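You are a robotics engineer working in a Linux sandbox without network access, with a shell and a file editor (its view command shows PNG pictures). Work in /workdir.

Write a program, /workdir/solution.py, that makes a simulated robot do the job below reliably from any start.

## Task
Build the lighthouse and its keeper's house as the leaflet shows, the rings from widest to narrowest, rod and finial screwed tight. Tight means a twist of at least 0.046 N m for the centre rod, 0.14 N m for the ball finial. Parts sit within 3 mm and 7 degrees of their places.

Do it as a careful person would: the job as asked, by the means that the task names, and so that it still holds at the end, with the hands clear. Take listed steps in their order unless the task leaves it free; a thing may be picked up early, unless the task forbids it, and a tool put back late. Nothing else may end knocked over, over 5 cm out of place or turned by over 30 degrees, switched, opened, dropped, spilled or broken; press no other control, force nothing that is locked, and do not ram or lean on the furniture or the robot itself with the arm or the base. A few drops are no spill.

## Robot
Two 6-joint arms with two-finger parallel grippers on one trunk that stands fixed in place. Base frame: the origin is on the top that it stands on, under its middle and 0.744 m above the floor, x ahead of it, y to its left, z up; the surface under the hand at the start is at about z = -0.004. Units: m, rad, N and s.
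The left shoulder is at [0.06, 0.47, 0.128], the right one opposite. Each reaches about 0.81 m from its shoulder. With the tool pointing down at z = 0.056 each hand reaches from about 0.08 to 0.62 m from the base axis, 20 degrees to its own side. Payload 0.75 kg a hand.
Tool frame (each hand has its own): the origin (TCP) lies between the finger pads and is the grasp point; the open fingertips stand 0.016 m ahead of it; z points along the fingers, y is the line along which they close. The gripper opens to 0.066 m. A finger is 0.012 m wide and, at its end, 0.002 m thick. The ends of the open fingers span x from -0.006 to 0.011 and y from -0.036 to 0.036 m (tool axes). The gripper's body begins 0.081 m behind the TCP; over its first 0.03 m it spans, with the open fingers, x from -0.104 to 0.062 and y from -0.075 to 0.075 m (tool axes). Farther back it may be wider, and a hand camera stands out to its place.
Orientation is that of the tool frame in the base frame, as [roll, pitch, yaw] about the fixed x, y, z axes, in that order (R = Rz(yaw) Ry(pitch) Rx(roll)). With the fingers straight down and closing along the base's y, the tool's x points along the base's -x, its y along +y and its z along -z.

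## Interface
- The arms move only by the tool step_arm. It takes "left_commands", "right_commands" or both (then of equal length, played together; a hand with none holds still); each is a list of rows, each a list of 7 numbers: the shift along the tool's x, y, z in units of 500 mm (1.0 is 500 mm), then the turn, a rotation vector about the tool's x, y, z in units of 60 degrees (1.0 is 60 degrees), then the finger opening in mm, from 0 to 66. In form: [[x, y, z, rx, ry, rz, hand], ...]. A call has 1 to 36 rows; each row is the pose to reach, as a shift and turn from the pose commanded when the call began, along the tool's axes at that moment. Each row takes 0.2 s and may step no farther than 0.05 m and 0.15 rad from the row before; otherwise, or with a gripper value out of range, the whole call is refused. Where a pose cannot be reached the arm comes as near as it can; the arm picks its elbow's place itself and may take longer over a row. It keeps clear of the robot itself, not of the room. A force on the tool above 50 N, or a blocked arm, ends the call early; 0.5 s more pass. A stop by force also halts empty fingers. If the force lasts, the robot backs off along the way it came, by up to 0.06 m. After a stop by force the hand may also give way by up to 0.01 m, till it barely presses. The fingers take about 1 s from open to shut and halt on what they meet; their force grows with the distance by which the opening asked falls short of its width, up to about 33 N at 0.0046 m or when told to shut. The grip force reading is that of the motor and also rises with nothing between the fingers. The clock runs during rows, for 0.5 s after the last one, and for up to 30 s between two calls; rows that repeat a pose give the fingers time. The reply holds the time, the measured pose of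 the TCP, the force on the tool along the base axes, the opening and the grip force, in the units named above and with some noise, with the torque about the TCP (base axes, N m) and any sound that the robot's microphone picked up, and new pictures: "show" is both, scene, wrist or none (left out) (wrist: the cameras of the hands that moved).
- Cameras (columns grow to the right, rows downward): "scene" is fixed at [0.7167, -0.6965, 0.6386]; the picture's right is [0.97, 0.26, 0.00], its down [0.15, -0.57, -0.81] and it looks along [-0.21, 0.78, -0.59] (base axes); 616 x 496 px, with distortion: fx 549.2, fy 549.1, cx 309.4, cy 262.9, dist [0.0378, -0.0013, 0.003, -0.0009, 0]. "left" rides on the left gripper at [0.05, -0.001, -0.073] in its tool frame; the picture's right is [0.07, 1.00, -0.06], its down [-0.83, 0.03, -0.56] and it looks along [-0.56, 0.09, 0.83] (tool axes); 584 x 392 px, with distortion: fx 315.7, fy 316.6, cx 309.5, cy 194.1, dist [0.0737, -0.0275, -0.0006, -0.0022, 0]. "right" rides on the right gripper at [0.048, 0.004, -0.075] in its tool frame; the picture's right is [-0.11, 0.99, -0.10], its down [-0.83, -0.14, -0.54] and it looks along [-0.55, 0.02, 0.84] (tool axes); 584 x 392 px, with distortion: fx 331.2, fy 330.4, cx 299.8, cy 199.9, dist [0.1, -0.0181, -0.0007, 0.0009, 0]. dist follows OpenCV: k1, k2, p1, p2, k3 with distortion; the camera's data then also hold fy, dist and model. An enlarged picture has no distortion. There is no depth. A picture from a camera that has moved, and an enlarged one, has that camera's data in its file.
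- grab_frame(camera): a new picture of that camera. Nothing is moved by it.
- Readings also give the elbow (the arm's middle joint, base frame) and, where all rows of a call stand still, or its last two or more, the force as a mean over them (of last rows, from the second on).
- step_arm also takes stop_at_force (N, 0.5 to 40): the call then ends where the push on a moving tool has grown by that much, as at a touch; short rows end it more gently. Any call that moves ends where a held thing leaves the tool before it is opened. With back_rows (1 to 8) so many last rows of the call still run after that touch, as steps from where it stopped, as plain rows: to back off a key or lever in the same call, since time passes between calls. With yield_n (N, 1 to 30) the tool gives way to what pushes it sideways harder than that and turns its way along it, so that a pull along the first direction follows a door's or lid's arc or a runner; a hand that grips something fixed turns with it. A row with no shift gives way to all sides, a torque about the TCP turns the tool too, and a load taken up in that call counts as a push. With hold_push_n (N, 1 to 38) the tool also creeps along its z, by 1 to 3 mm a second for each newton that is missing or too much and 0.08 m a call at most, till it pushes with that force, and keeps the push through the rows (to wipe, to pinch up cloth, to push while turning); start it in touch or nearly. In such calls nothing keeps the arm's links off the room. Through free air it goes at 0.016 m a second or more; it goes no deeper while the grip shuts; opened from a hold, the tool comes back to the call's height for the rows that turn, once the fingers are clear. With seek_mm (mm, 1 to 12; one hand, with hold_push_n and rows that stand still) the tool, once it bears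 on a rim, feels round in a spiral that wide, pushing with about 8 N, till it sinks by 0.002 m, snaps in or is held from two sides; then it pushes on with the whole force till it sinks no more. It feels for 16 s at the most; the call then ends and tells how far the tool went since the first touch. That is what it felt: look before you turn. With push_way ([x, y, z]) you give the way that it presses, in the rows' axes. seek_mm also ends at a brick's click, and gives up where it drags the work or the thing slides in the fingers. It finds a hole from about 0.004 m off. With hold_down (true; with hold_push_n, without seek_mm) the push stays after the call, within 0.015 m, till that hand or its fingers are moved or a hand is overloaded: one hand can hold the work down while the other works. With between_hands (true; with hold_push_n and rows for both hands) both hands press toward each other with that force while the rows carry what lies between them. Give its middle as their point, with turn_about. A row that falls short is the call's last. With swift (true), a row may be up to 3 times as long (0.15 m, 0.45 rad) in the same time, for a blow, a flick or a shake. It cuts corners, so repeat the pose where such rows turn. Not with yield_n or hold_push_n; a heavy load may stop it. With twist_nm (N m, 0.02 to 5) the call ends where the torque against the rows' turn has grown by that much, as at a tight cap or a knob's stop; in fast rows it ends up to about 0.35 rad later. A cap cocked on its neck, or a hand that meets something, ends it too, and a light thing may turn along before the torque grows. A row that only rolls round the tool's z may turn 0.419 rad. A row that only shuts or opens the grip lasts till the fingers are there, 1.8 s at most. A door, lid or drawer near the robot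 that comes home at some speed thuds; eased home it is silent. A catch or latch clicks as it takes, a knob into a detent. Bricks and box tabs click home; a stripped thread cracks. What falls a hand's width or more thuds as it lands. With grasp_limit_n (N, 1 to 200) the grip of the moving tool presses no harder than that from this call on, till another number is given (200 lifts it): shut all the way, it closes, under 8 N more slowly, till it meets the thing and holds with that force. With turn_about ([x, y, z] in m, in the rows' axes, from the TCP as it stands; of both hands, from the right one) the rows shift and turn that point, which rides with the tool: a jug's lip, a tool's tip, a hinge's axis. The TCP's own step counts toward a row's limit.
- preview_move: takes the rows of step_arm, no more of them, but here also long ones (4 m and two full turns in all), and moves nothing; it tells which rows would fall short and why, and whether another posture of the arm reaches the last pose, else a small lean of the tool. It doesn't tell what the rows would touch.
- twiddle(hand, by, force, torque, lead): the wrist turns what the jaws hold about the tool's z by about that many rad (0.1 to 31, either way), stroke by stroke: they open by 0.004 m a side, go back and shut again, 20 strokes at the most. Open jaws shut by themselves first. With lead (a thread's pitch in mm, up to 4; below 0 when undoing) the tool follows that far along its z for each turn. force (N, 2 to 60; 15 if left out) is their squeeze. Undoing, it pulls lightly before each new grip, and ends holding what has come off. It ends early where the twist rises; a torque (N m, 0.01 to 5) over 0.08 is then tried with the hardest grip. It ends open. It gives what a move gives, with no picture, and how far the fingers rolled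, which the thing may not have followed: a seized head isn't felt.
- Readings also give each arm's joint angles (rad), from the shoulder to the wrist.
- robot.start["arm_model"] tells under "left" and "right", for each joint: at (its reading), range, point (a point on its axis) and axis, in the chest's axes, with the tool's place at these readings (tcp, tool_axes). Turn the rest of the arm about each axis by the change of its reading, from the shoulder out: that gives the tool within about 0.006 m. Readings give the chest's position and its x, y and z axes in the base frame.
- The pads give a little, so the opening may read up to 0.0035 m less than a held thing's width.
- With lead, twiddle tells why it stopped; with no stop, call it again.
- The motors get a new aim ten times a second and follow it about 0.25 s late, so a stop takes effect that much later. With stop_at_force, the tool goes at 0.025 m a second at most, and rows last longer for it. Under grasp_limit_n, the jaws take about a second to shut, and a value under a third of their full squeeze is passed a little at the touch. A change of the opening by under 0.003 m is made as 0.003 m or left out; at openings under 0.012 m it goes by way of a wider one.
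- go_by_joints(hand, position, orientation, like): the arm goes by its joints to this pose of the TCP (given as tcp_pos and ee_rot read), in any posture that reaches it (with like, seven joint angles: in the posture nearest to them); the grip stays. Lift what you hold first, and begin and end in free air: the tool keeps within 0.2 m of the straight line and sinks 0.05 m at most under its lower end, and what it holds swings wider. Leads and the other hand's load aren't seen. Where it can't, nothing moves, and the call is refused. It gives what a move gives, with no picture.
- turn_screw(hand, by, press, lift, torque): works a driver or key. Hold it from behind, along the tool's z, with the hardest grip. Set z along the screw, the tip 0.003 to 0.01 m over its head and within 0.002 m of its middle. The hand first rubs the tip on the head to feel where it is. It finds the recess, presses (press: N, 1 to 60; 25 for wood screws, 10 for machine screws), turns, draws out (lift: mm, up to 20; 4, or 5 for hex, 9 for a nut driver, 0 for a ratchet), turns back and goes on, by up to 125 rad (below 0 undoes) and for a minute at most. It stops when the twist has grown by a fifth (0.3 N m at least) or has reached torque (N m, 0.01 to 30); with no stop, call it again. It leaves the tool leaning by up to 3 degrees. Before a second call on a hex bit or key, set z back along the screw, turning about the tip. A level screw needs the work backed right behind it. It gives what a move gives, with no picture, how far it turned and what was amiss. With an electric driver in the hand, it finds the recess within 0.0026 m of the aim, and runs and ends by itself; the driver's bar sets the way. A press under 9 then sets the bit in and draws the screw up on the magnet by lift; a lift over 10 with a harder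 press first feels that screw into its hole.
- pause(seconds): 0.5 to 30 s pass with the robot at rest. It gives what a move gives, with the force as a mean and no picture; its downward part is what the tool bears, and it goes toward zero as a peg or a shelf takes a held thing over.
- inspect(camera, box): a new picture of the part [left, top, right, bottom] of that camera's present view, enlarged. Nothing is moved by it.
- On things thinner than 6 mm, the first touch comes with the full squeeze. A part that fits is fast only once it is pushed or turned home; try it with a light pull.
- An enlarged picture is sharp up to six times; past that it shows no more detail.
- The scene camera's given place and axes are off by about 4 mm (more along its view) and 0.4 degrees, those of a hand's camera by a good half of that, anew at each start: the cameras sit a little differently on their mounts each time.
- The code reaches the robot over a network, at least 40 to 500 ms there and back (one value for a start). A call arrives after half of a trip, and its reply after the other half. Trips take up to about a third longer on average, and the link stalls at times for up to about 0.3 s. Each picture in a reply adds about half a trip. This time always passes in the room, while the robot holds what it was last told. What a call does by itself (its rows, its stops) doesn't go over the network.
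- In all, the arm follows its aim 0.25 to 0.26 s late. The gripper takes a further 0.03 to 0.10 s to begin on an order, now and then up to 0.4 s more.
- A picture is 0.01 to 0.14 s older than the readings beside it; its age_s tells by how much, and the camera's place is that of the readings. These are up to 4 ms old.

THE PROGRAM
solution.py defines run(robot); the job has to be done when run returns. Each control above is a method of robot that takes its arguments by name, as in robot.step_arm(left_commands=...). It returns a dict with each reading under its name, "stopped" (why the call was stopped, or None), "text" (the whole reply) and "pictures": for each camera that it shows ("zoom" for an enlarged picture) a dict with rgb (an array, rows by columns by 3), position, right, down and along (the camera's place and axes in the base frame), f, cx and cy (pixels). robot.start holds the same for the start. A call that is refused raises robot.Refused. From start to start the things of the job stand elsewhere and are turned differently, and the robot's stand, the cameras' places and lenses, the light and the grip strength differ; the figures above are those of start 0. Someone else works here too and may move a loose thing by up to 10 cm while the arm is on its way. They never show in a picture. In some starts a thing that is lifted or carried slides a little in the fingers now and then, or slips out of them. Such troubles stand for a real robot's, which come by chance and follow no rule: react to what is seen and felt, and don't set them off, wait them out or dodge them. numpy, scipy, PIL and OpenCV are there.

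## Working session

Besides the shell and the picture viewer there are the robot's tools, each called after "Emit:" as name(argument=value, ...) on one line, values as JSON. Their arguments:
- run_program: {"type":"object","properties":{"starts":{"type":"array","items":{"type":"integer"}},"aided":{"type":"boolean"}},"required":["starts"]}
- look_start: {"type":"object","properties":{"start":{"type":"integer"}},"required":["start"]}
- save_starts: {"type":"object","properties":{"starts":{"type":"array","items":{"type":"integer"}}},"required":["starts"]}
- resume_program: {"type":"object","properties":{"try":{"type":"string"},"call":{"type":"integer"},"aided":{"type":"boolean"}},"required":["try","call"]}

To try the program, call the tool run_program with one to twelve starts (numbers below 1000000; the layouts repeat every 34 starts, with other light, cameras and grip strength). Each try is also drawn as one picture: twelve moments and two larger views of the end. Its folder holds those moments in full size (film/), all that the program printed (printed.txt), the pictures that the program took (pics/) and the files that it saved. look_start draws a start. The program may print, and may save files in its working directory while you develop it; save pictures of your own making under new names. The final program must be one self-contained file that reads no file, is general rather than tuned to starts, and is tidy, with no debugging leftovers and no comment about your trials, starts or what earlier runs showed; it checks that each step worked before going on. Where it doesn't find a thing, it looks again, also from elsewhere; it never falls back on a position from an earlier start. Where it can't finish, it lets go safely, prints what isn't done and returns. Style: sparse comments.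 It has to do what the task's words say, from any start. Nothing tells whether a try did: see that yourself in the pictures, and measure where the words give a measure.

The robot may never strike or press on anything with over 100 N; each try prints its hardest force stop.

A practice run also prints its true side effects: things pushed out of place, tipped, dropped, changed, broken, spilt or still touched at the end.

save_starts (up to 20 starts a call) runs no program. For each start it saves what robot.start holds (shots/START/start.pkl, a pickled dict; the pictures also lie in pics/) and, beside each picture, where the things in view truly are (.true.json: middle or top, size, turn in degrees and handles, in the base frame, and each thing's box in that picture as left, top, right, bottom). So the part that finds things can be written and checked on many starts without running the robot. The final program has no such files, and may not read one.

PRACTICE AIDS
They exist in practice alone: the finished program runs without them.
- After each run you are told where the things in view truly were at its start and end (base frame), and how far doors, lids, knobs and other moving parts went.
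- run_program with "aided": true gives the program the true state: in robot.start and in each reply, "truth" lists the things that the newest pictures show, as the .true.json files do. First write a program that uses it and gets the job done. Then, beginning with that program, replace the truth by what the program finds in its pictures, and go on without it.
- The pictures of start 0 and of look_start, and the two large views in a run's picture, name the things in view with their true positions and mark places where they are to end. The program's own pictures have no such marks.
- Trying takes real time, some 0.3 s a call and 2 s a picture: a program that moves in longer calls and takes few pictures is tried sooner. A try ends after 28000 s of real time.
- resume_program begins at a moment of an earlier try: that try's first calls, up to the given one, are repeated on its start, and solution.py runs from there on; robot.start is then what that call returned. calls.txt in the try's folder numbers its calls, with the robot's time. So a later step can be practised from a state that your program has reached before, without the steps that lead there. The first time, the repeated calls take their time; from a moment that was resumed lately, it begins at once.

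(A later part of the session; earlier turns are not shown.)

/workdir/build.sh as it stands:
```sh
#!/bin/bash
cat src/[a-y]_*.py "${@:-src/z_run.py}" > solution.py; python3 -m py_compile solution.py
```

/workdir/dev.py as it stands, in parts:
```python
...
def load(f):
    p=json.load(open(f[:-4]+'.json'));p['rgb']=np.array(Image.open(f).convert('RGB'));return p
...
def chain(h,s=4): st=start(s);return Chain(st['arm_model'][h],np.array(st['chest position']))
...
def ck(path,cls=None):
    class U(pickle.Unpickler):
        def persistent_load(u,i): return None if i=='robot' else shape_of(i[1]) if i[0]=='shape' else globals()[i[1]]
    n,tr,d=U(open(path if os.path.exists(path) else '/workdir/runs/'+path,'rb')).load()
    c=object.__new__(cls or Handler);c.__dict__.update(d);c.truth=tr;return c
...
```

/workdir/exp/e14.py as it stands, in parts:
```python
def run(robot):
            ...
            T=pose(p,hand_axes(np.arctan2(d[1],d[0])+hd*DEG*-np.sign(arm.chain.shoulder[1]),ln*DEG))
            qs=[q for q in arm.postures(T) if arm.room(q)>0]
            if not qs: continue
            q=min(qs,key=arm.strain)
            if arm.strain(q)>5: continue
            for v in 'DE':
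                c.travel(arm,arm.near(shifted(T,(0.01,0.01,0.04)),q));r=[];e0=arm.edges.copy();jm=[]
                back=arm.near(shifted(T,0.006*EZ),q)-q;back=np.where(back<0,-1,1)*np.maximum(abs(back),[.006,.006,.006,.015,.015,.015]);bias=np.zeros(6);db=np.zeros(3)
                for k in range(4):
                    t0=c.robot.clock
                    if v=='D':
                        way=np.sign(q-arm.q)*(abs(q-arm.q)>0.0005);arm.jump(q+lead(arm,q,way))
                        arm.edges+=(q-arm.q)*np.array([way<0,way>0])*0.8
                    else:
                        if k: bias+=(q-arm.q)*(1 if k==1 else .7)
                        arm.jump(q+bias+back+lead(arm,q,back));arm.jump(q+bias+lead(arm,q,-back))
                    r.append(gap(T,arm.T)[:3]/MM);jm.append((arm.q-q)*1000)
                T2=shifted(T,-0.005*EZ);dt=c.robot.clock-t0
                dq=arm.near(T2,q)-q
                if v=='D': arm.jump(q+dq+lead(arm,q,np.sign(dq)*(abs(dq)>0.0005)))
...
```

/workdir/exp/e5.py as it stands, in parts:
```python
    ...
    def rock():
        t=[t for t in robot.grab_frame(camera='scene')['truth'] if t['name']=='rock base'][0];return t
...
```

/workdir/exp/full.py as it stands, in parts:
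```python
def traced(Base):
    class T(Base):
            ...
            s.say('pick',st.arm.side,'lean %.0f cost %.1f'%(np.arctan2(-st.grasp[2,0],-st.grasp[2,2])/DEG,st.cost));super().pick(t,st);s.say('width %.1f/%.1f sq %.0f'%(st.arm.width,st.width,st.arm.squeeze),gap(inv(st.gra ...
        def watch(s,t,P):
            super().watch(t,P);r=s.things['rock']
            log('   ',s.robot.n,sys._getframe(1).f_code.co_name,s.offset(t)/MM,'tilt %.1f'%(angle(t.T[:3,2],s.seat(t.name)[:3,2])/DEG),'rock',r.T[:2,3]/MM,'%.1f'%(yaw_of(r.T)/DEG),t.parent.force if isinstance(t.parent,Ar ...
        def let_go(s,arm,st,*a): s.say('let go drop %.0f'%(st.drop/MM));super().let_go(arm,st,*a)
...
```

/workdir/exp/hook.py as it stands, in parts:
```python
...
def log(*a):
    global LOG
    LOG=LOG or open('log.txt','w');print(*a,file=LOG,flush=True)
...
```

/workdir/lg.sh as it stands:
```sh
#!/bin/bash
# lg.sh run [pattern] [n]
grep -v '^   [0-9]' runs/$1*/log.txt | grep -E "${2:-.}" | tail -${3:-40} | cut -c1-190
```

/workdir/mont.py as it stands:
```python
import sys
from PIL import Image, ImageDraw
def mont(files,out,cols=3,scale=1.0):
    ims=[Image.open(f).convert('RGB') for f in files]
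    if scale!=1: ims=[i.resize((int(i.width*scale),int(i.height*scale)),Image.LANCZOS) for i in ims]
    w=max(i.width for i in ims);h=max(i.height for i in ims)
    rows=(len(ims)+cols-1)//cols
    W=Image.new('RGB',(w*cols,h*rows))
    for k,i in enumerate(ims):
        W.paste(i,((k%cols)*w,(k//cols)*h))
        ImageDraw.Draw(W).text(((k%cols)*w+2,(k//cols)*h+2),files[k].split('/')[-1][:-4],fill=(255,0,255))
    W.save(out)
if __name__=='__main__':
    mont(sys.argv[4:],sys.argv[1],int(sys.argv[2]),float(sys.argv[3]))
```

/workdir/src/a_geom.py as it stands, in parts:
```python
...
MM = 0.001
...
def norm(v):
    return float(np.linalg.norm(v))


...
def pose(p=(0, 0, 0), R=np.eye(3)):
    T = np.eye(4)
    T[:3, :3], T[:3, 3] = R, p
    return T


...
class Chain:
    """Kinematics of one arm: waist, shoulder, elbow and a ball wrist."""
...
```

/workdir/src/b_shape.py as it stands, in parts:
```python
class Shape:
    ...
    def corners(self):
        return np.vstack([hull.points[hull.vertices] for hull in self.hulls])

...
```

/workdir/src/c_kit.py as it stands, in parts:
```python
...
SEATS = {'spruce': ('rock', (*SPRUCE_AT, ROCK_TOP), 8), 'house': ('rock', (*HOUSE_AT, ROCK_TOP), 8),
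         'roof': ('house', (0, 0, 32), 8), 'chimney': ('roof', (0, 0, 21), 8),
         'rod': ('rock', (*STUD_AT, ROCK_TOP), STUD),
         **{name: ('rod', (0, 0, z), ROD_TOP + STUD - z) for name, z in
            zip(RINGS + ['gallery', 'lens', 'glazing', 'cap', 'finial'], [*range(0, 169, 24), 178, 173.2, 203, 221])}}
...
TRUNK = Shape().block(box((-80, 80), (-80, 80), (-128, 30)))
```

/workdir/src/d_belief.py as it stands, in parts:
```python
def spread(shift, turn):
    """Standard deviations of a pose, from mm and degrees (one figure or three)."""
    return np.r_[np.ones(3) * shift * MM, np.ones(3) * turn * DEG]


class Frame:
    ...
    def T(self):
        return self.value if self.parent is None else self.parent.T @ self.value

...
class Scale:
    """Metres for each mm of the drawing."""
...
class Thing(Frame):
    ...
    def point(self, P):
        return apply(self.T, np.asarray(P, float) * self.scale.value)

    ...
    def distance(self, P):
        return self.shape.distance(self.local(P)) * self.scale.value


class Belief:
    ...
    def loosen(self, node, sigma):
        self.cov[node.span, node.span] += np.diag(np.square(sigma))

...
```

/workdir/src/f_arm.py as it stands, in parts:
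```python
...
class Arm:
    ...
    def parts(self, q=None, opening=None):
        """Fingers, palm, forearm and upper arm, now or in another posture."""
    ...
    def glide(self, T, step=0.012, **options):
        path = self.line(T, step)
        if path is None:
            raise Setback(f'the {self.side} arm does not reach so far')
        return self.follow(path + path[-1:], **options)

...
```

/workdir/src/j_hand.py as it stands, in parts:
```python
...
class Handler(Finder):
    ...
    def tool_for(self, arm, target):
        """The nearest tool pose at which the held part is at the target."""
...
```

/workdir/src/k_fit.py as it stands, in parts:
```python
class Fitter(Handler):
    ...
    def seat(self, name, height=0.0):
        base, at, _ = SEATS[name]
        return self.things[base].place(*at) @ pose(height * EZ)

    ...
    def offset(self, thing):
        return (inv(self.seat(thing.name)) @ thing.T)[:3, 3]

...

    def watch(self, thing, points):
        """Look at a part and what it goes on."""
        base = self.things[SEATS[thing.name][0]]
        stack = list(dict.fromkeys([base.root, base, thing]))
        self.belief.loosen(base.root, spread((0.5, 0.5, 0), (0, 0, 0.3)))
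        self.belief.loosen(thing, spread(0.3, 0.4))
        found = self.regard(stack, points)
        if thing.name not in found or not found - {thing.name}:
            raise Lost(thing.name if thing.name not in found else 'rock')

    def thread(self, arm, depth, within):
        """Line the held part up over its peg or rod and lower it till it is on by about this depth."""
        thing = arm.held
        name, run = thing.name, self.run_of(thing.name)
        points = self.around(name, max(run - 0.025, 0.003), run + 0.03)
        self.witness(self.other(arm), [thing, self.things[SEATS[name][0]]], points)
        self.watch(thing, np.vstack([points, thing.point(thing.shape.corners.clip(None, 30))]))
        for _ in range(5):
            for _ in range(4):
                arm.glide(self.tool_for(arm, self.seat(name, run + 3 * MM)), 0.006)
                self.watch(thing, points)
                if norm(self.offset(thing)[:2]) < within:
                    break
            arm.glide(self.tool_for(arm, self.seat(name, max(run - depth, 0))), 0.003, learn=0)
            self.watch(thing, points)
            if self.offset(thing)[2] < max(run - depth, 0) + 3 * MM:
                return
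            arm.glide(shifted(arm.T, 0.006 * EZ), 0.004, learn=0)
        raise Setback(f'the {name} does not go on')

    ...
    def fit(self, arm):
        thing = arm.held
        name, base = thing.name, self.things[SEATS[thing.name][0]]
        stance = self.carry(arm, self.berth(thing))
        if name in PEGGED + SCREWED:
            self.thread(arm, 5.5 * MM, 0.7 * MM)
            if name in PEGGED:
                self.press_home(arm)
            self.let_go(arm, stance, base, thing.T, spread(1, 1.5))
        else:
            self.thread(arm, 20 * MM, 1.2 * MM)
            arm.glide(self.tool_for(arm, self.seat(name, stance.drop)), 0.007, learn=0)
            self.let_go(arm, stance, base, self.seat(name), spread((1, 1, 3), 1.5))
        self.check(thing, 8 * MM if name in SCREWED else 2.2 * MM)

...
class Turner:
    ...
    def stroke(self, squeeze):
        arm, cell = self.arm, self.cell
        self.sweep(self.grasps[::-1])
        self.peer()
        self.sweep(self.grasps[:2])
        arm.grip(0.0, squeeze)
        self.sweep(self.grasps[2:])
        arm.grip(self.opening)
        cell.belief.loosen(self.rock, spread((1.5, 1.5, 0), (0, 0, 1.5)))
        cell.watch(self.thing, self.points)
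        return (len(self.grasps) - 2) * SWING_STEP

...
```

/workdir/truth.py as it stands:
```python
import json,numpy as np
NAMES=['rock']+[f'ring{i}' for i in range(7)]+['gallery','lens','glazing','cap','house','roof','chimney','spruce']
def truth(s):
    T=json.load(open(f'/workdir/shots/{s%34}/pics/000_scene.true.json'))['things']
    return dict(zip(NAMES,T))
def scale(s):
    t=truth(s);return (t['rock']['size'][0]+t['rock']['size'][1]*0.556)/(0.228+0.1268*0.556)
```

View /tmp/m.png

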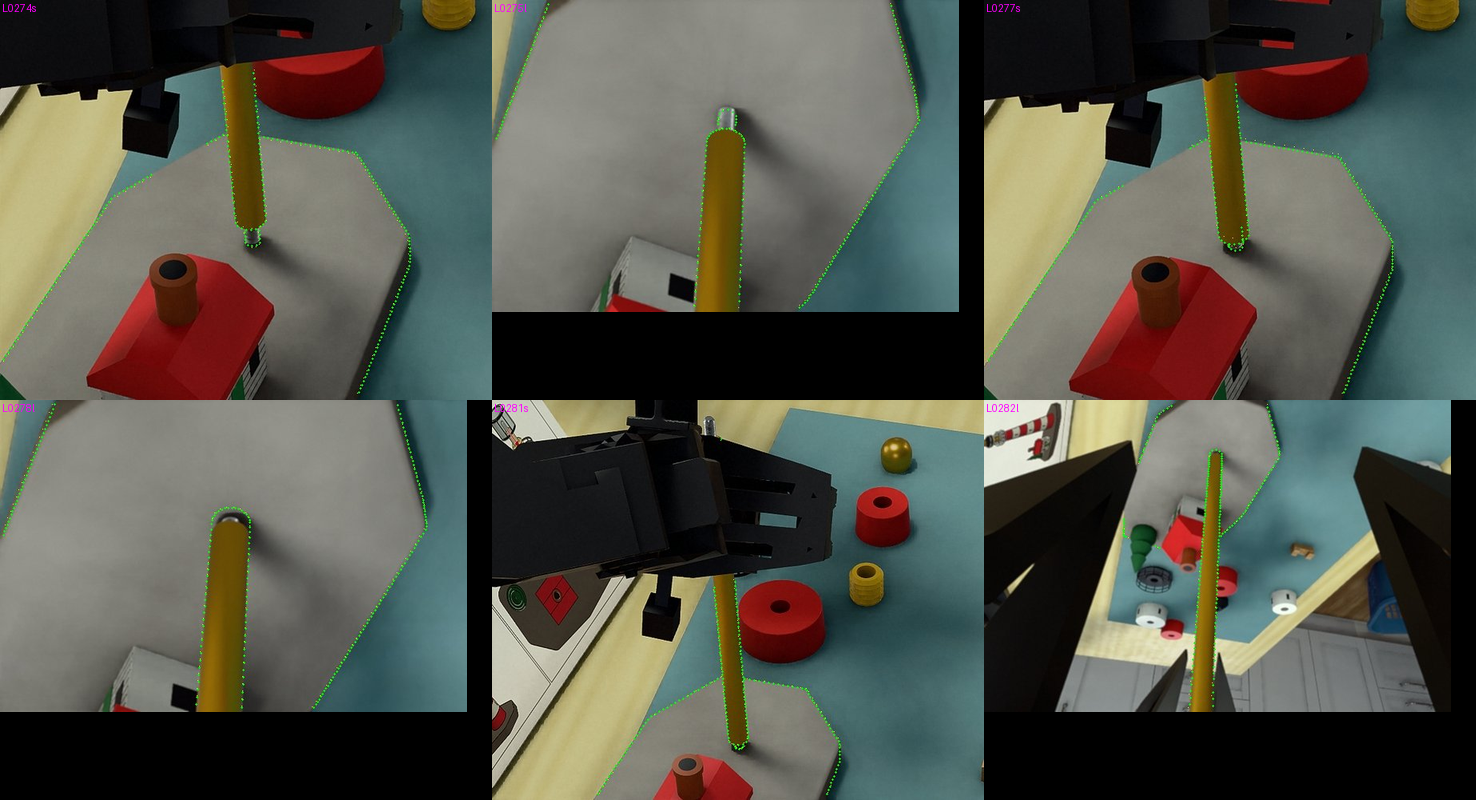

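```bash
cd /workdir && python3 - <<'E'
import re
p='src/k_fit.py';s=open(p).read()
s=s.replace('''    def watch(self, thing, points):
        """Look at a part and what it goes on."""
        base = self.things[SEATS[thing.name][0]]
        stack = list(dict.fromkeys([base.root, base, thing]))
        self.belief.loosen(base.root, spread((0.5, 0.5, 0), (0, 0, 0.3)))
''','''    def watch(self, thing, points, touched=True):
        """Look at a part and what it goes on; a touch may have shifted the rock."""
        base = self.things[SEATS[thing.name][0]]
        stack = list(dict.fromkeys([base.root, base, thing]))
        self.belief.loosen(base.root, spread((2, 2, 0), (0, 0, 1.2)) * (1 if touched else 0.1))
''')
s=s.replace("thing.point(thing.shape.corners.clip(None, 30))]))","thing.point(thing.shape.corners.clip(None, 30))]), False)")
s=s.replace('''            for _ in range(4):
                arm.glide(self.tool_for(arm, self.seat(name, run + 3 * MM)), 0.006)
                self.watch(thing, points)
''','''            for k in range(4):
                arm.glide(self.tool_for(arm, self.seat(name, run + 3 * MM)), 0.006)
                self.watch(thing, points, attempt > 0 or self.offset(thing)[2] < run + 1.5 * MM)
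''').replace('''        for _ in range(5):
            for k in range(4):''','''        for attempt in range(5):
            for _ in range(4):''')
s=s.replace("self.let_go(arm, stance, base, thing.T, spread(1, 1.5))","self.let_go(arm, stance, base, self.seat(name, self.offset(thing)[2]), spread((0.4, 0.4, 1.5), 1.5))")
s=s.replace("        cell.belief.loosen(self.rock, spread((1.5, 1.5, 0), (0, 0, 1.5)))\n","")
open(p,'w').write(s)
E
./build.sh exp/hook.py exp/full.py; ls runs/022_start72/ck*; echo 022_start72/ck256.pkl >> resume.txt
```

```text
runs/022_start72/ck155.pkl
runs/022_start72/ck199.pkl
runs/022_start72/ck256.pkl
runs/022_start72/ck283.pkl
runs/022_start72/ck4.pkl
runs/022_start72/ck95.pkl
```

Emit:
resume_program(try="022_start72", call=256, aided=true)

```text
start 72: the program ran to its end; ended at 378 s after 14 calls; force stops 0; side effects: lh rod is still touched; picture: runs/023_start72/film.png
truly, at the start (base frame, m): rock base middle [0.429, -0.05, 0.012], turned 79.0 degrees; tower ring middle [0.441, 0.122, 0.009], turned -100.0 degrees; tower ring middle [0.415, -0.379, 0.009], turned 153.0 degrees; tower ring middle [0.504, -0.23, 0.009], turned 99.0 degrees; tower ring middle [0.654, 0.013, 0.009], turned 109.0 degrees; tower ring middle [0.459, -0.426, 0.009], turned 139.0 degrees; tower ring middle [0.618, -0.263, 0.009], turned 94.0 degrees; tower ring middle [0.488, 0.239, 0.009], turned -19.0 degrees; gallery middle [0.407, -0.259, 0.006], turned 127.0 degrees; beacon lens middle [0.489, 0.168, 0.007], turned 145.0 degrees; lamp glazing middle [0.394, 0.19, 0.012], turned -23.0 degrees; tower roof middle [0.515, -0.309, 0.006], turned -86.0 degrees; keeper house middle [0.359, 0.255, 0.014], turned 5.0 degrees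; house roof middle [0.312, -0.412, 0.009], turned -17.0 degrees; chimney middle [0.553, 0.003, 0.007], turned 172.0 degrees; toy spruce middle [0.629, -0.312, 0.027], turned -10.0 degrees
truly, at the end (base frame, m): rock base middle [0.43, -0.05, 0.012], turned 79.0 degrees; tower ring middle [0.441, 0.122, 0.009], turned -100.0 degrees; tower ring middle [0.415, -0.38, 0.009], turned 153.0 degrees; tower ring middle [0.504, -0.23, 0.009], turned 99.0 degrees; tower ring middle [0.654, 0.012, 0.009], turned 109.0 degrees; tower ring middle [0.459, -0.426, 0.009], turned 139.0 degrees; tower ring middle [0.618, -0.263, 0.009], turned 94.0 degrees; tower ring middle [0.489, 0.238, 0.009], turned -19.0 degrees; gallery middle [0.407, -0.26, 0.006], turned 127.0 degrees; beacon lens middle [0.489, 0.168, 0.007], turned 145.0 degrees; lamp glazing middle [0.395, 0.19, 0.012], turned -23.0 degrees; tower roof middle [0.515, -0.309, 0.006], turned -86.0 degrees; keeper house middle [0.436, -0.086, 0.034], turned 79.0 degrees; house roof middle [0.436, -0.086, 0.06], turned -101.0 degrees; chimney middle [0.436, -0.086, 0.077], turned 166.0 degrees; toy spruce middle [0.384, -0.132, 0.044], turned 33.0 degrees
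```

```bash
cd /workdir && cat runs/023_start72/log.txt | cut -c1-200 | tail -32
```

```text
#256 t0 r0 STEP rod
#256 t0 r3 pick right lean 52 cost 1.4
   259r rod      sh1.00 n106 su7 d[-1.6 -7.3 -1.2 -0.3 -0.1  0.4] 
   261r rod      sh1.00 n95 su0 d[ 0.1 -0.3 -1.5 -0.2  0.1 -0.1] 
   263r rod      sh1.00 n86 su0 d[ 0.1 -0.1 -0.8 -0.2  0.  -0. ] 
   266r rod      sh1.00 n75 su0 d[-0.2  0.   0.1  1.3 -0.1  0.1] 
#266 t361 r23 width 10.1/11.7 sq 34 [-0.8  0.2  0.9  0.3  1.2  0.5]
   269r rod      sh0.98 n75 su1 d[ 0.2 -0.8  0.  -1.7 -0.1 -0. ] 
Traceback (most recent call last):
  File "solution.py", line 1971, in run
    c.build()
    ~~~~~~~^^
  File "solution.py", line 1834, in build
    self.step(self.todo[0])
    ~~~~~~~~~^^^^^^^^^^^^^^
  File "solution.py", line 1949, in step
    s.save();s.say('STEP',n);super().step(n);t=s.things[n];r=s.things['rock'];tr=s.robot.truth.get('rock',{})
                             ~~~~~~~~~~~~^^^
  File "solution.py", line 1857, in step
    self.fit(stance.arm)
    ~~~~~~~~^^^^^^^^^^^^
  File "solution.py", line 1727, in fit
    self.thread(arm, 5.5 * MM, 0.7 * MM)
    ~~~~~~~~~~~^^^^^^^^^^^^^^^^^^^^^^^^^
  File "solution.py", line 1698, in thread
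    self.watch(thing, np.vstack([points, thing.point(thing.shape.corners.clip(None, 30))]), False)
    ~~~~~~~~~~^^^^^^^^^^^^^^^^^^^^^^^^^^^^^^^^^^^^^^^^^^^^^^^^^^^^^^^^^^^^^^^^^^^^^^^^^^^^^^^^^^^^
TypeError: traced.<locals>.T.watch() takes 3 positional arguments but 4 were given
```

```bash
cd /workdir && sed -i 's/def watch(s,t,P):/def watch(s,t,P,*a):/; s/super().watch(t,P);/super().watch(t,P,*a);/' exp/full.py && ./build.sh exp/hook.py exp/full.py; python3 -c "import pyflakes" ; python3 -c "import mujoco"; python3 --version
```

```text
Python 3.13.15Traceback (most recent call last):
  File "<string>", line 1, in <module>
    import pyflakes
ModuleNotFoundError: No module named 'pyflakes'
```

Emit:
resume_program(try="022_start72", call=256, aided=true)

```text
start 72: the program ran to its end; ended at 988 s after 288 calls; force stops 0; side effects: none; picture: runs/024_start72/film.png
truly, at the start (base frame, m): rock base middle [0.429, -0.05, 0.012], turned 79.0 degrees; tower ring middle [0.441, 0.122, 0.009], turned -100.0 degrees; tower ring middle [0.415, -0.379, 0.009], turned 153.0 degrees; tower ring middle [0.504, -0.23, 0.009], turned 99.0 degrees; tower ring middle [0.654, 0.013, 0.009], turned 109.0 degrees; tower ring middle [0.459, -0.426, 0.009], turned 139.0 degrees; tower ring middle [0.618, -0.263, 0.009], turned 94.0 degrees; tower ring middle [0.488, 0.239, 0.009], turned -19.0 degrees; gallery middle [0.407, -0.259, 0.006], turned 127.0 degrees; beacon lens middle [0.489, 0.168, 0.007], turned 145.0 degrees; lamp glazing middle [0.394, 0.19, 0.012], turned -23.0 degrees; tower roof middle [0.515, -0.309, 0.006], turned -86.0 degrees; keeper house middle [0.359, 0.255, 0.014], turned 5.0 degrees; house roof middle [0.312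, -0.412, 0.009], turned -17.0 degrees; chimney middle [0.553, 0.003, 0.007], turned 172.0 degrees; toy spruce middle [0.629, -0.312, 0.027], turned -10.0 degrees
truly, at the end (base frame, m): rock base middle [0.432, -0.051, 0.012], turned 75.0 degrees; tower ring middle [0.447, 0.002, 0.027], turned -71.0 degrees; tower ring middle [0.446, 0.002, 0.05], turned 120.0 degrees; tower ring middle [0.567, -0.191, 0.009], turned 102.0 degrees; tower ring middle [0.65, 0.016, 0.009], turned 109.0 degrees; tower ring middle [0.455, -0.423, 0.009], turned 139.0 degrees; tower ring middle [0.613, -0.26, 0.009], turned 94.0 degrees; tower ring middle [0.484, 0.242, 0.009], turned -19.0 degrees; gallery middle [0.403, -0.256, 0.006], turned 127.0 degrees; beacon lens middle [0.484, 0.171, 0.007], turned 145.0 degrees; lamp glazing middle [0.39, 0.193, 0.012], turned -23.0 degrees; tower roof middle [0.511, -0.306, 0.006], turned -85.0 degrees; keeper house middle [0.436, -0.087, 0.034], turned 75.0 degrees; house roof middle [0.436, -0.087, 0.06], turned -105.0 degrees; chimney middle [0.436, -0.088, 0.077], turned 162.0 degrees; toy spruce middle [0.381, -0.13, 0.044], turned 29.0 degrees
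```

```bash
cd /workdir && ./lg.sh 024_start72 . 90; python3 -c "import mujoco;print(mujoco.__version__)"
```

```text
#256 t0 r0 STEP rod
#256 t0 r4 pick right lean 52 cost 1.4
#268 t363 r25 width 10.3/11.7 sq 33 [ 1.6  0.8 -0.  -0.4  1.8  0.3]
    274 thread [-20.3  -4.   48. ] tilt 0.4 rock [431.4 -58.6] 79.4 [-1.7 -3.2  3.2]
    277 thread [-1.6  0.2 14.6] tilt 0.7 rock [431.3 -58.7] 79.4 [0.9 0.7 3.7]
    280 thread [ 1.6  0.1 15.2] tilt 0.3 rock [431.3 -58.7] 79.4 [16.9 11.8 -0.2]
    283 thread [-0.1  0.4 14.9] tilt 0.2 rock [431.3 -58.7] 79.4 [-6.6 -4.  -0.5]
    286 thread [0.7 0.3 7.7] tilt 0.1 rock [431.3 -58.7] 79.3 [2.1 2.2 6.1]
#286 t388 r60 let go drop 0
    291 check [0.3 0.1 6.2] tilt 0.4 rock [431. -58.] 79.1 
    307 stroke [0.2 0.2 5.9] tilt 0.1 rock [432.1 -59. ] 78.6 
    315 stroke [0.2 0.2 5.3] tilt 0.1 rock [432.8 -59.6] 78.3 
    323 stroke [0.2 0.2 4.7] tilt 0.1 rock [433.8 -60.3] 77.7 
    331 stroke [0.1 0.2 4.4] tilt 0.1 rock [434.8 -61.4] 76.9 
    339 stroke [0.2 0.2 3.7] tilt 0.1 rock [435.3 -61.3] 76.9 
    347 stroke [0.3 0.2 3.4] tilt 0.1 rock [435.6 -61.5] 76.7 
    355 stroke [0.3 0.3 3. ] tilt 0.1 rock [435.7 -61.6] 76.7 
    363 stroke [0.4 0.3 2.7] tilt 0.1 rock [435.8 -61.6] 76.7 
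    371 stroke [0.4 0.3 2.4] tilt 0.1 rock [436.  -61.7] 76.7 
    379 stroke [0.4 0.3 2.1] tilt 0.1 rock [436.1 -61.9] 76.7 
    387 stroke [0.4 0.3 1.7] tilt 0.1 rock [436.4 -62.3] 76.2 
    395 stroke [0.4 0.3 1.4] tilt 0.1 rock [435.4 -60.9] 75.7 
    403 stroke [0.4 0.3 1.1] tilt 0.1 rock [434.5 -59.9] 75.8 
    411 stroke [0.4 0.3 0.8] tilt 0.1 rock [434.4 -59.6] 75.8 
    419 stroke [0.4 0.3 0.4] tilt 0.1 rock [434.5 -59.9] 75.7 
    427 stroke [0.4 0.3 0.1] tilt 0.1 rock [433.9 -59.2] 76.2 
    435 stroke [ 0.4  0.3 -0.3] tilt 0.1 rock [434.1 -59.4] 76.0 
    443 stroke [ 0.4  0.3 -0.4] tilt 0.1 rock [434.4 -60. ] 75.8 
    451 stroke [ 0.4  0.3 -0.5] tilt 0.1 rock [434.7 -59.8] 75.5 
    459 stroke [ 0.4  0.3 -0.5] tilt 0.1 rock [433.7 -58.6] 76.1 
    467 stroke [ 0.4  0.3 -0.6] tilt 0.1 rock [434.  -58.8] 75.8 
    475 stroke [ 0.4  0.3 -0.6] tilt 0.1 rock [434.1 -58.9] 75.5 
    480 check [ 0.3  0.2 -0.4] tilt 0.3 rock [434.  -58.6] 75.4 
#480 t848 r711 DONE rod [ 0.3  0.2 -0.4] rock [434.  -58.6] 75.4
#480 t848 r711 STEP ring 1
#480 t848 r720 pick left lean 58 cost 1.4
#490 t879 r740 width 53.6/56.3 sq 16 [-1.   0.2 -0.8  0.1 -0.3 -0.1]
    496 thread [ 19.4   3.7 267.1] tilt 1.1 rock [433.9 -58.5] 75.4 [-12.1   8.1  -4. ]
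    500 thread [  0.6  -0.9 226.5] tilt 0.3 rock [433.6 -58.4] 75.5 [ 7.8 -4.4  6.4]
    504 thread [  0.2   0.6 204. ] tilt 0.3 rock [433.6 -57.9] 75.6 [ 25.7 -15.1   5.2]
#505 t908 r776 let go drop 0
    508 check [ 0.5 -0.  -0.9] tilt 0.5 rock [434.3 -58.8] 75.4 
#508 t915 r781 DONE ring 1 [ 0.5 -0.  -0.9] rock [434.3 -58.8] 75.4
#508 t915 r781 STEP ring 2
#508 t915 r783 pick right lean 42 cost 0.7
#519 t942 r800 width 50.1/53.2 sq 16 [-0.4 -0.1 -0.5 -0.4 -0.6 -0.7]
    525 thread [-15.2   0.7 245.6] tilt 1.0 rock [434.2 -58.8] 75.4 [-15.1 -13.6 -10.4]
    529 thread [  0.    1.6 206.4] tilt 0.1 rock [434.3 -58.7] 75.4 [2.8 2.3 5. ]
    533 thread [  0.6   0.  206.4] tilt 0.1 rock [434.3 -58.6] 75.4 [-11.2 -12.   -6.6]
    536 thread [ -0.7  -0.2 183.9] tilt 0.2 rock [434.3 -58.5] 75.4 [18.1 19.5  7.2]
#537 t969 r842 let go drop 69
    541 check [ 0.4  0.6 -0.9] tilt 0.4 rock [434.1 -58.4] 75.2 
#541 t976 r848 DONE ring 2 [ 0.4  0.6 -0.9] rock [434.1 -58.4] 75.2
#541 t976 r848 STEP ring 3
#541 t976 r849 pick right lean 42 cost 0.7
#544 t988 r857 SETBACK lost sight of the ring 3 < step pick pick
Traceback (most recent call last):
  File "solution.py", line 1971, in run
    c.build()
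    ~~~~~~~^^
  File "solution.py", line 1839, in build
    self.recover(setback)
    ~~~~~~~~~~~~^^^^^^^^^
  File "solution.py", line 1957, in recover
    def recover(s,e): s.say('SETBACK',e,'<',' '.join(f.name for f in traceback.extract_tb(e.__traceback__)[2:]));super().recover(e)
                                                                                                                 ~~~~~~~~~~~~~~~^^^
  File "solution.py", line 1865, in recover
    raise setback
  File "solution.py", line 1834, in build
    self.step(self.todo[0])
    ~~~~~~~~~^^^^^^^^^^^^^^
  File "solution.py", line 1949, in step
    s.save();s.say('STEP',n);super().step(n);t=s.things[n];r=s.things['rock'];tr=s.robot.truth.get('rock',{})
                             ~~~~~~~~~~~~^^^
  File "solution.py", line 1855, in step
    self.pick(thing, stance)
    ~~~~~~~~~^^^^^^^^^^^^^^^
  File "solution.py", line 1952, in pick
    s.say('pick',st.arm.side,'lean %.0f cost %.1f'%(np.arctan2(-st.grasp[2,0],-st.grasp[2,2])/DEG,st.cost));super().pick(t,st);s.say('width %.1f/%.1f sq %.0f'%(st.arm.width,st.width,st.arm.s
                                                                                                            ~~~~~~~~~~~~^^^^^^
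  File "solution.py", line 1594, in pick
    raise Lost(thing.name)
<run_path>.Lost: lost sight of the ring 3
3.10.0
```

```bash
cd /workdir && ./lg.sh 022_start69 '^!|pick|SETB' 12 | cut -c1-400; grep '^!' runs/022_start69/log.txt | cut -c1-420 | head -3; cat dev.py; cat t10.py
```

```text
#26 t59 r67 pick right lean 30 cost 0.8
#69 t123 r143 pick left lean 42 cost 0.9
#110 t191 r217 pick right lean 30 cost 0.8
!   [114 step_arm]  right hand out of reach, approached as far as the arm can: row 6 (row 6: the arm would meet the robot's body; short by 0.003 m and 0.0 rad)
!   [116 step_arm]  right hand out of reach, approached as far as the arm can: row 2 (row 2: the arm would meet the robot's body; short by 0.005 m and 0.0 rad)
!   [120 step_arm]  right hand out of reach, approached as far as the arm can: row 6 (row 6: the arm would meet the robot's body; short by 0.004 m and 0.0 rad)
#121 t218 r238 SETBACK lost sight of the roof < step pick pick
    def recover(s,e): s.say('SETBACK',e,'<',' '.join(f.name for f in traceback.extract_tb(e.__traceback__)[2:]));super().recover(e)
    self.pick(thing, stance)
  File "solution.py", line 1953, in pick
    s.say('pick',st.arm.side,'lean %.0f cost %.1f'%(np.arctan2(-st.grasp[2,0],-st.grasp[2,2])/DEG,st.cost));super().pick(t,st);s.say('width %.1f/%.1f sq %.0f'%(st.arm.width,st.width,st.arm.s
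  File "solution.py", line 1606, in pick
!   [114 step_arm]  right hand out of reach, approached as far as the arm can: row 6 (row 6: the arm would meet the robot's body; short by 0.003 m and 0.0 rad)
!   [116 step_arm]  right hand out of reach, approached as far as the arm can: row 2 (row 2: the arm would meet the robot's body; short by 0.005 m and 0.0 rad)
!   [120 step_arm]  right hand out of reach, approached as far as the arm can: row 6 (row 6: the arm would meet the robot's body; short by 0.004 m and 0.0 rad)
import glob,json,pickle,sys,os,time
for _f in sorted(glob.glob('/workdir/src/[a-y]_*.py')): exec(compile(open(_f).read(),_f,'exec'))
from truth import truth,NAMES,scale as tscale
from PIL import Image
np.set_printoptions(precision=2,suppress=True,linewidth=220)
def kscale(s): return tscale(s)*0.9625*MM
def load(f):
    p=json.load(open(f[:-4]+'.json'));p['rgb']=np.array(Image.open(f).convert('RGB'));return p
def sheet(ims,out,cols):
    w=max(i.shape[1] for i in ims);h=max(i.shape[0] for i in ims)
    W=np.zeros((h*((len(ims)+cols-1)//cols),w*min(cols,len(ims)),3),np.uint8)
    for k,i in enumerate(ims): W[(k//cols)*h:(k//cols)*h+i.shape[0],(k%cols)*w:(k%cols)*w+i.shape[1]]=i
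    Image.fromarray(W).save(out)
def logpics(run):
    L=pickle.load(open(run+'/log.pkl','rb'));files=sorted(glob.glob(run+'/pics/*zoom.png'));k=0
    for e in L:
        if 'zoom' in e['r']['pictures']: e['file']=files[k];k+=1
    return L
def meas(r,h): return pose(r[h+'_tcp_pos'],Rotation.from_euler('xyz',r[h+'_ee_rot']).as_matrix())
def start(s): return pickle.load(open(f'/workdir/shots/{s}/start.pkl','rb'))
def chain(h,s=4): st=start(s);return Chain(st['arm_model'][h],np.array(st['chest position']))
def pano(s):
    d=pickle.load(open(f'/workdir/pano/{s}.pkl','rb'));d['rgb']=np.array(Image.open(f'/workdir/pano/{s}.png').convert('RGB'))
    return View(d,d['T']),d
NEW=['rock']+RINGS+['gallery','lens','glazing','cap','house','roof','chimney','spruce']
def tru(s): return dict(zip(NEW,truth(s).values()))
def draw(view,things,others=(),im=None):
    im=view.rgb.copy() if im is None else im
    for t in things:
        for u in view.outline(t,view.in_front(t,others,0),3)[1]: cv2.circle(im,(int(u[0]),int(u[1])),0 if im.shape[1]<700 else 1,(255,0,255),-1)
    return im
def ck(path,cls=None):
    class U(pickle.Unpickler):
        def persistent_load(u,i): return None if i=='robot' else shape_of(i[1]) if i[0]=='shape' else globals()[i[1]]
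    n,tr,d=U(open(path if os.path.exists(path) else '/workdir/runs/'+path,'rb')).load()
    c=object.__new__(cls or Handler);c.__dict__.update(d);c.truth=tr;return c
def topview(c,extra=(),k=700):
    im=np.full((int(.85*k),int(1.4*k),3),255,np.uint8)
    for t in sorted(list(c.things.values())+list(extra),key=lambda t:t.name!='mat'):
        for h in t.shape.hulls:
            X=t.point(h.points);uv=np.c_[(X[:,1]+.7)*k,X[:,0]*k].astype(np.int32)
            cv2.polylines(im,[cv2.convexHull(uv)],True,(200,0,0) if t in extra else (0,0,0),1)
        if t not in extra: cv2.putText(im,t.name[:3]+t.name[-1],(int((t.T[1,3]+.7)*k)-12,int(t.T[0,3]*k)),0,.33,(0,0,255))
    for a in c.arms: cv2.circle(im,(int((a.chain.shoulder[1]+.7)*k),int(.06*k)),int(.6*k),(0,200,0))
    return im
from dev import *
L=pickle.load(open('layouts.pkl','rb'))
def world(s):
    c=Finder(SimpleNamespace(start=start(s)));c.scale.value=kscale(s);c.table.value=L[s]['table']
    for n,T in L[s].items():
        if n!='table': c.put(n,T,spread(1,1))
    for n in('mat','leaflet'): c.things[n].value[2,3]=0
    if 'finial' in c.things: f=c.things['finial'];c.put('finial',pose((*f.T[:2,3],c.level(f.T[None,:3,3])[0])),spread(1,1))
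    m=c.things['mat'];r=c.put('rod',m.place(84.5,7.5+114),spread(1,1));y=yaw_of(m.T)-np.pi/2;z=c.table.T[2,3]+MAT
    c.put('rod',pose((*r.T[:2,3],z+0.0155),rz(y)@ry(np.pi/2)),spread(1,1));c.put('rests',pose((*r.T[:2,3],z),rz(y)),spread(1,1))
    return c
def go(s):
    if L[s] is None or 'rod' not in L[s]: return f'{s} -'
    c=world(s);o=[];t0=time.time()
    for n,(on,at,run) in SEATS.items():
        if n not in c.things: continue
        t=c.things[n];T=c.things[on].place(*at)
        tg=Berth(c,t,T,run*c.scale.value+0.004,on=='rod' and n!='finial',(8,));src=Berth(c,t,t.T);r=''
        try:
            pick,b=route(c,src,tg)
            if b is not tg: r=pick.arm.side[0]+'>';src=b
            cost,pick=transfer(c,src,tg);place=tg.best(pick.arm,Hold(n,pick.grasp,pick.opening-12),0.003)
            ln=np.arctan2(-pick.grasp[2,0],-pick.grasp[2,2])/DEG
            if r or cost>5 or n in('rod','ring 1') or (place.drop and n not in RINGS): o.append(f"{n[:2]+n[-1]}:{r}{pick.arm.side[0]}{ln:.0f}"+(f"d{place.drop/MM:.0f}" if place.drop else '')+(f"({cost:.0f})" if cost>5 else ''))
        except Setback: o.append(n+':FAIL')
        if n=='finial': c.put(n,T,spread(1,1));a,g,q=widest_swing(c,t,6,8,34);o.append(f'swing {a and a.side[0]}{len(g)*6-6}')
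        c.put(n,T,spread(1,1))
    return f'{s} {time.time()-t0:.0f}s '+' '.join(o)
if __name__=='__main__':
    from multiprocessing import Pool
    with Pool(2) as P:
        for r in P.imap(go,list(map(int,sys.argv[1:])) or range(34)): print(r,flush=True)
```

View /workdir/runs/024_start72/film.png

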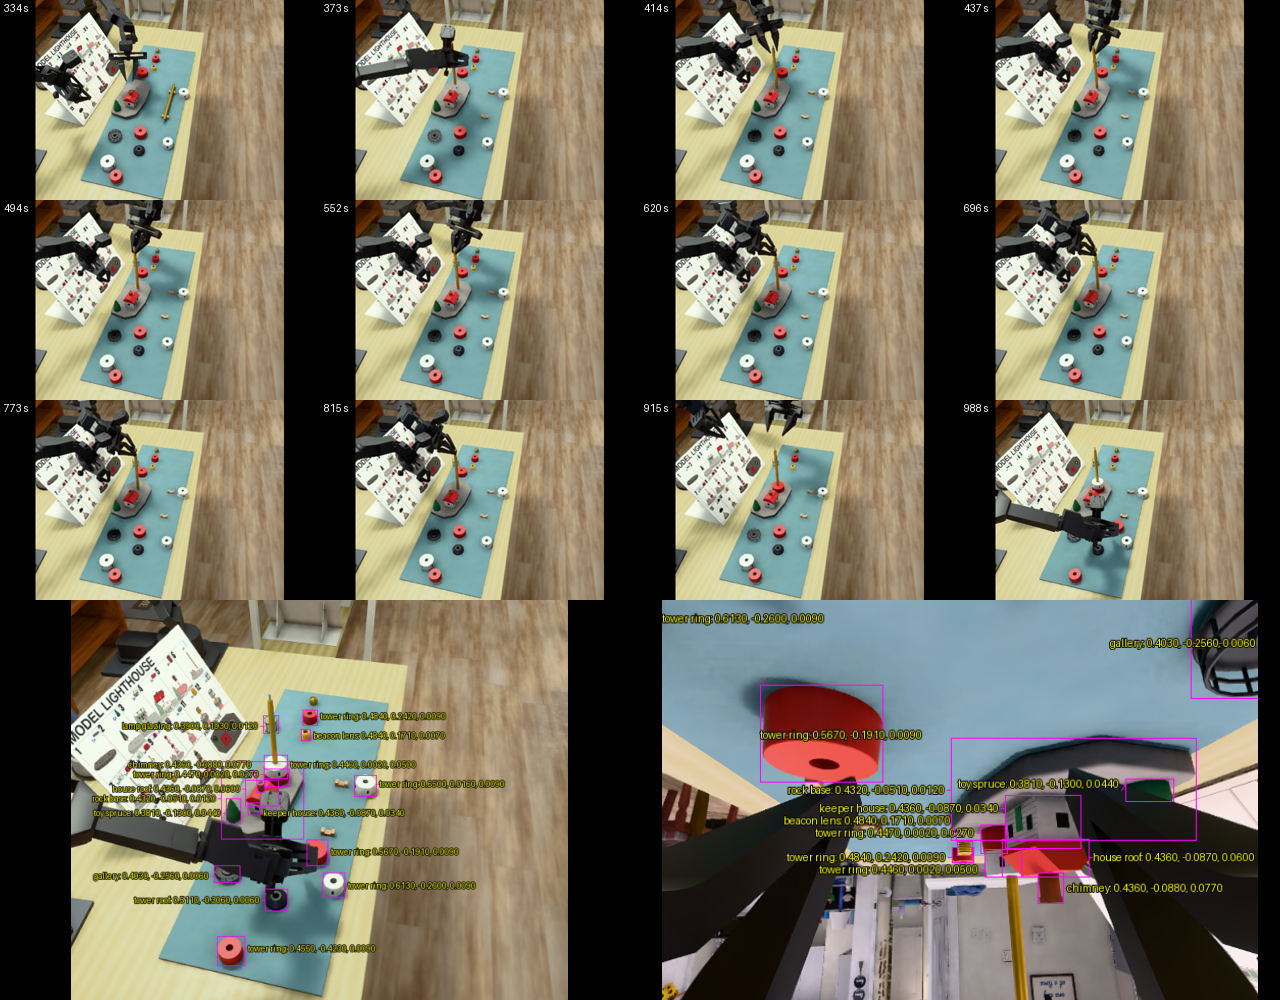

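```bash
cd /workdir && cat > /tmp/a.py <<'E'
from dev import *
L=pickle.load(open('runs/022_start69/log.pkl','rb'))['log']
c=ck('022_start69/ck121.pkl');a=c.arms[1]
print(c.things['roof'].T[:3,3], a.chain.shoulder)
own=Thing('trunk', TRUNK, pose(a.chain.shoulder), Scale(MM))
for n,k,r in L:
    if n>=111:
        q=np.array(r['right_joint angles'])[Chain.JOINTS]
        P=a.parts(q,66)
        pts=P[1].point(P[1].shape.skin)
        print(n,k,np.array(r['right_tcp_pos'])*1000,q,r['right_contact_force'],'palm-trunk %.0f palm-upper %.0f radial %.0f'%(own.distance(pts).min()/MM,P[3].distance(pts).min()/MM,np.linalg.norm(pts[:,:2]-a.chain.shoulder[:2],axis=1).min()/MM))
print(a.commanded[:3,3]*1000)
E
PYTHONPATH=. python3 /tmp/a.py; python3 mont.py /tmp/m.png 2 1 runs/022_start69/film/$(ls runs/022_start69/film | tail -1) runs/022_start69/L0119r.jpg; ls runs/022_start69/film
```

```text
00_0s.png
01_30s.png
02_48s.png
03_66s.png
04_78s.png
05_100s.png
06_114s.png
07_132s.png
08_147s.png
09_172s.png
10_199s.png
11_218s.pngTraceback (most recent call last):
  File "/tmp/a.py", line 1, in <module>
    from dev import *
  File "/workdir/dev.py", line 2, in <module>
    for _f in sorted(glob.glob('/workdir/src/[a-y]_*.py')): exec(compile(open(_f).read(),_f,'exec'))
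                                                            ~~~~^^^^^^^^^^^^^^^^^^^^^^^^^^^^^^^^^^^^
  File "/workdir/src/a_geom.py", line 6, in <module>
    import cv2
ModuleNotFoundError: No module named 'cv2'
```

View /tmp/m.png

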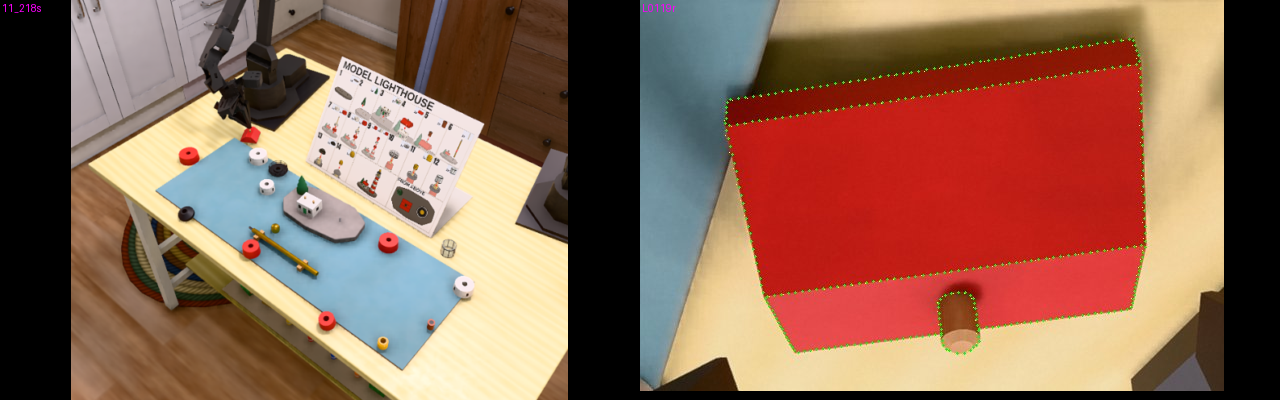

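```bash
cd /workdir && cat > py <<'E'
#!/bin/bash
cd /workdir; PYTHONPATH=/workdir:$PYTHONPATH exec python3 "$@"
E
chmod +x py; ./py /tmp/a.py
```

```text
[ 0.24 -0.41  0.  ] [ 0.06 -0.47  0.13]
111 step_arm [ 284.7 -199.1  170.7] [ 0.88 -0.27  2.12 -0.01  0.84  0.13] [1.4, 0.7, 6.6] palm-trunk 114 palm-upper 220 radial 247
112 step_arm [ 237.5 -412.3   66.9] [-0.17 -0.32  2.57  0.5   1.12 -2.39] [1.0, -2.2, 6.4] palm-trunk 37 palm-upper 71 radial 117
114 step_arm [ 226.5 -410.1   37.9] [-0.16 -0.26  2.64  0.53  1.   -2.44] [2.1, -1.2, 6.6] palm-trunk 28 palm-upper 66 radial 109
116 step_arm [ 226.  -409.8   38.1] [-0.16 -0.26  2.64  0.53  1.01 -2.44] [2.9, -1.4, 0.9] palm-trunk 27 palm-upper 66 radial 108
118 step_arm [ 225.8 -410.3   40.3] [-0.16 -0.27  2.64  0.53  1.02 -2.43] [1.3, -2.3, 7.4] palm-trunk 27 palm-upper 66 radial 108
120 step_arm [ 226.1 -410.4   44.8] [-0.16 -0.28  2.63  0.52  1.04 -2.42] [0.9, -2.0, 7.4] palm-trunk 27 palm-upper 66 radial 108
121 step_arm [ 225.7 -409.7   43.8] [-0.16 -0.28  2.63  0.52  1.04 -2.42] [3.0, -2.1, 3.6] palm-trunk 27 palm-upper 66 radial 108
[ 222.28 -404.32   13.39]
```

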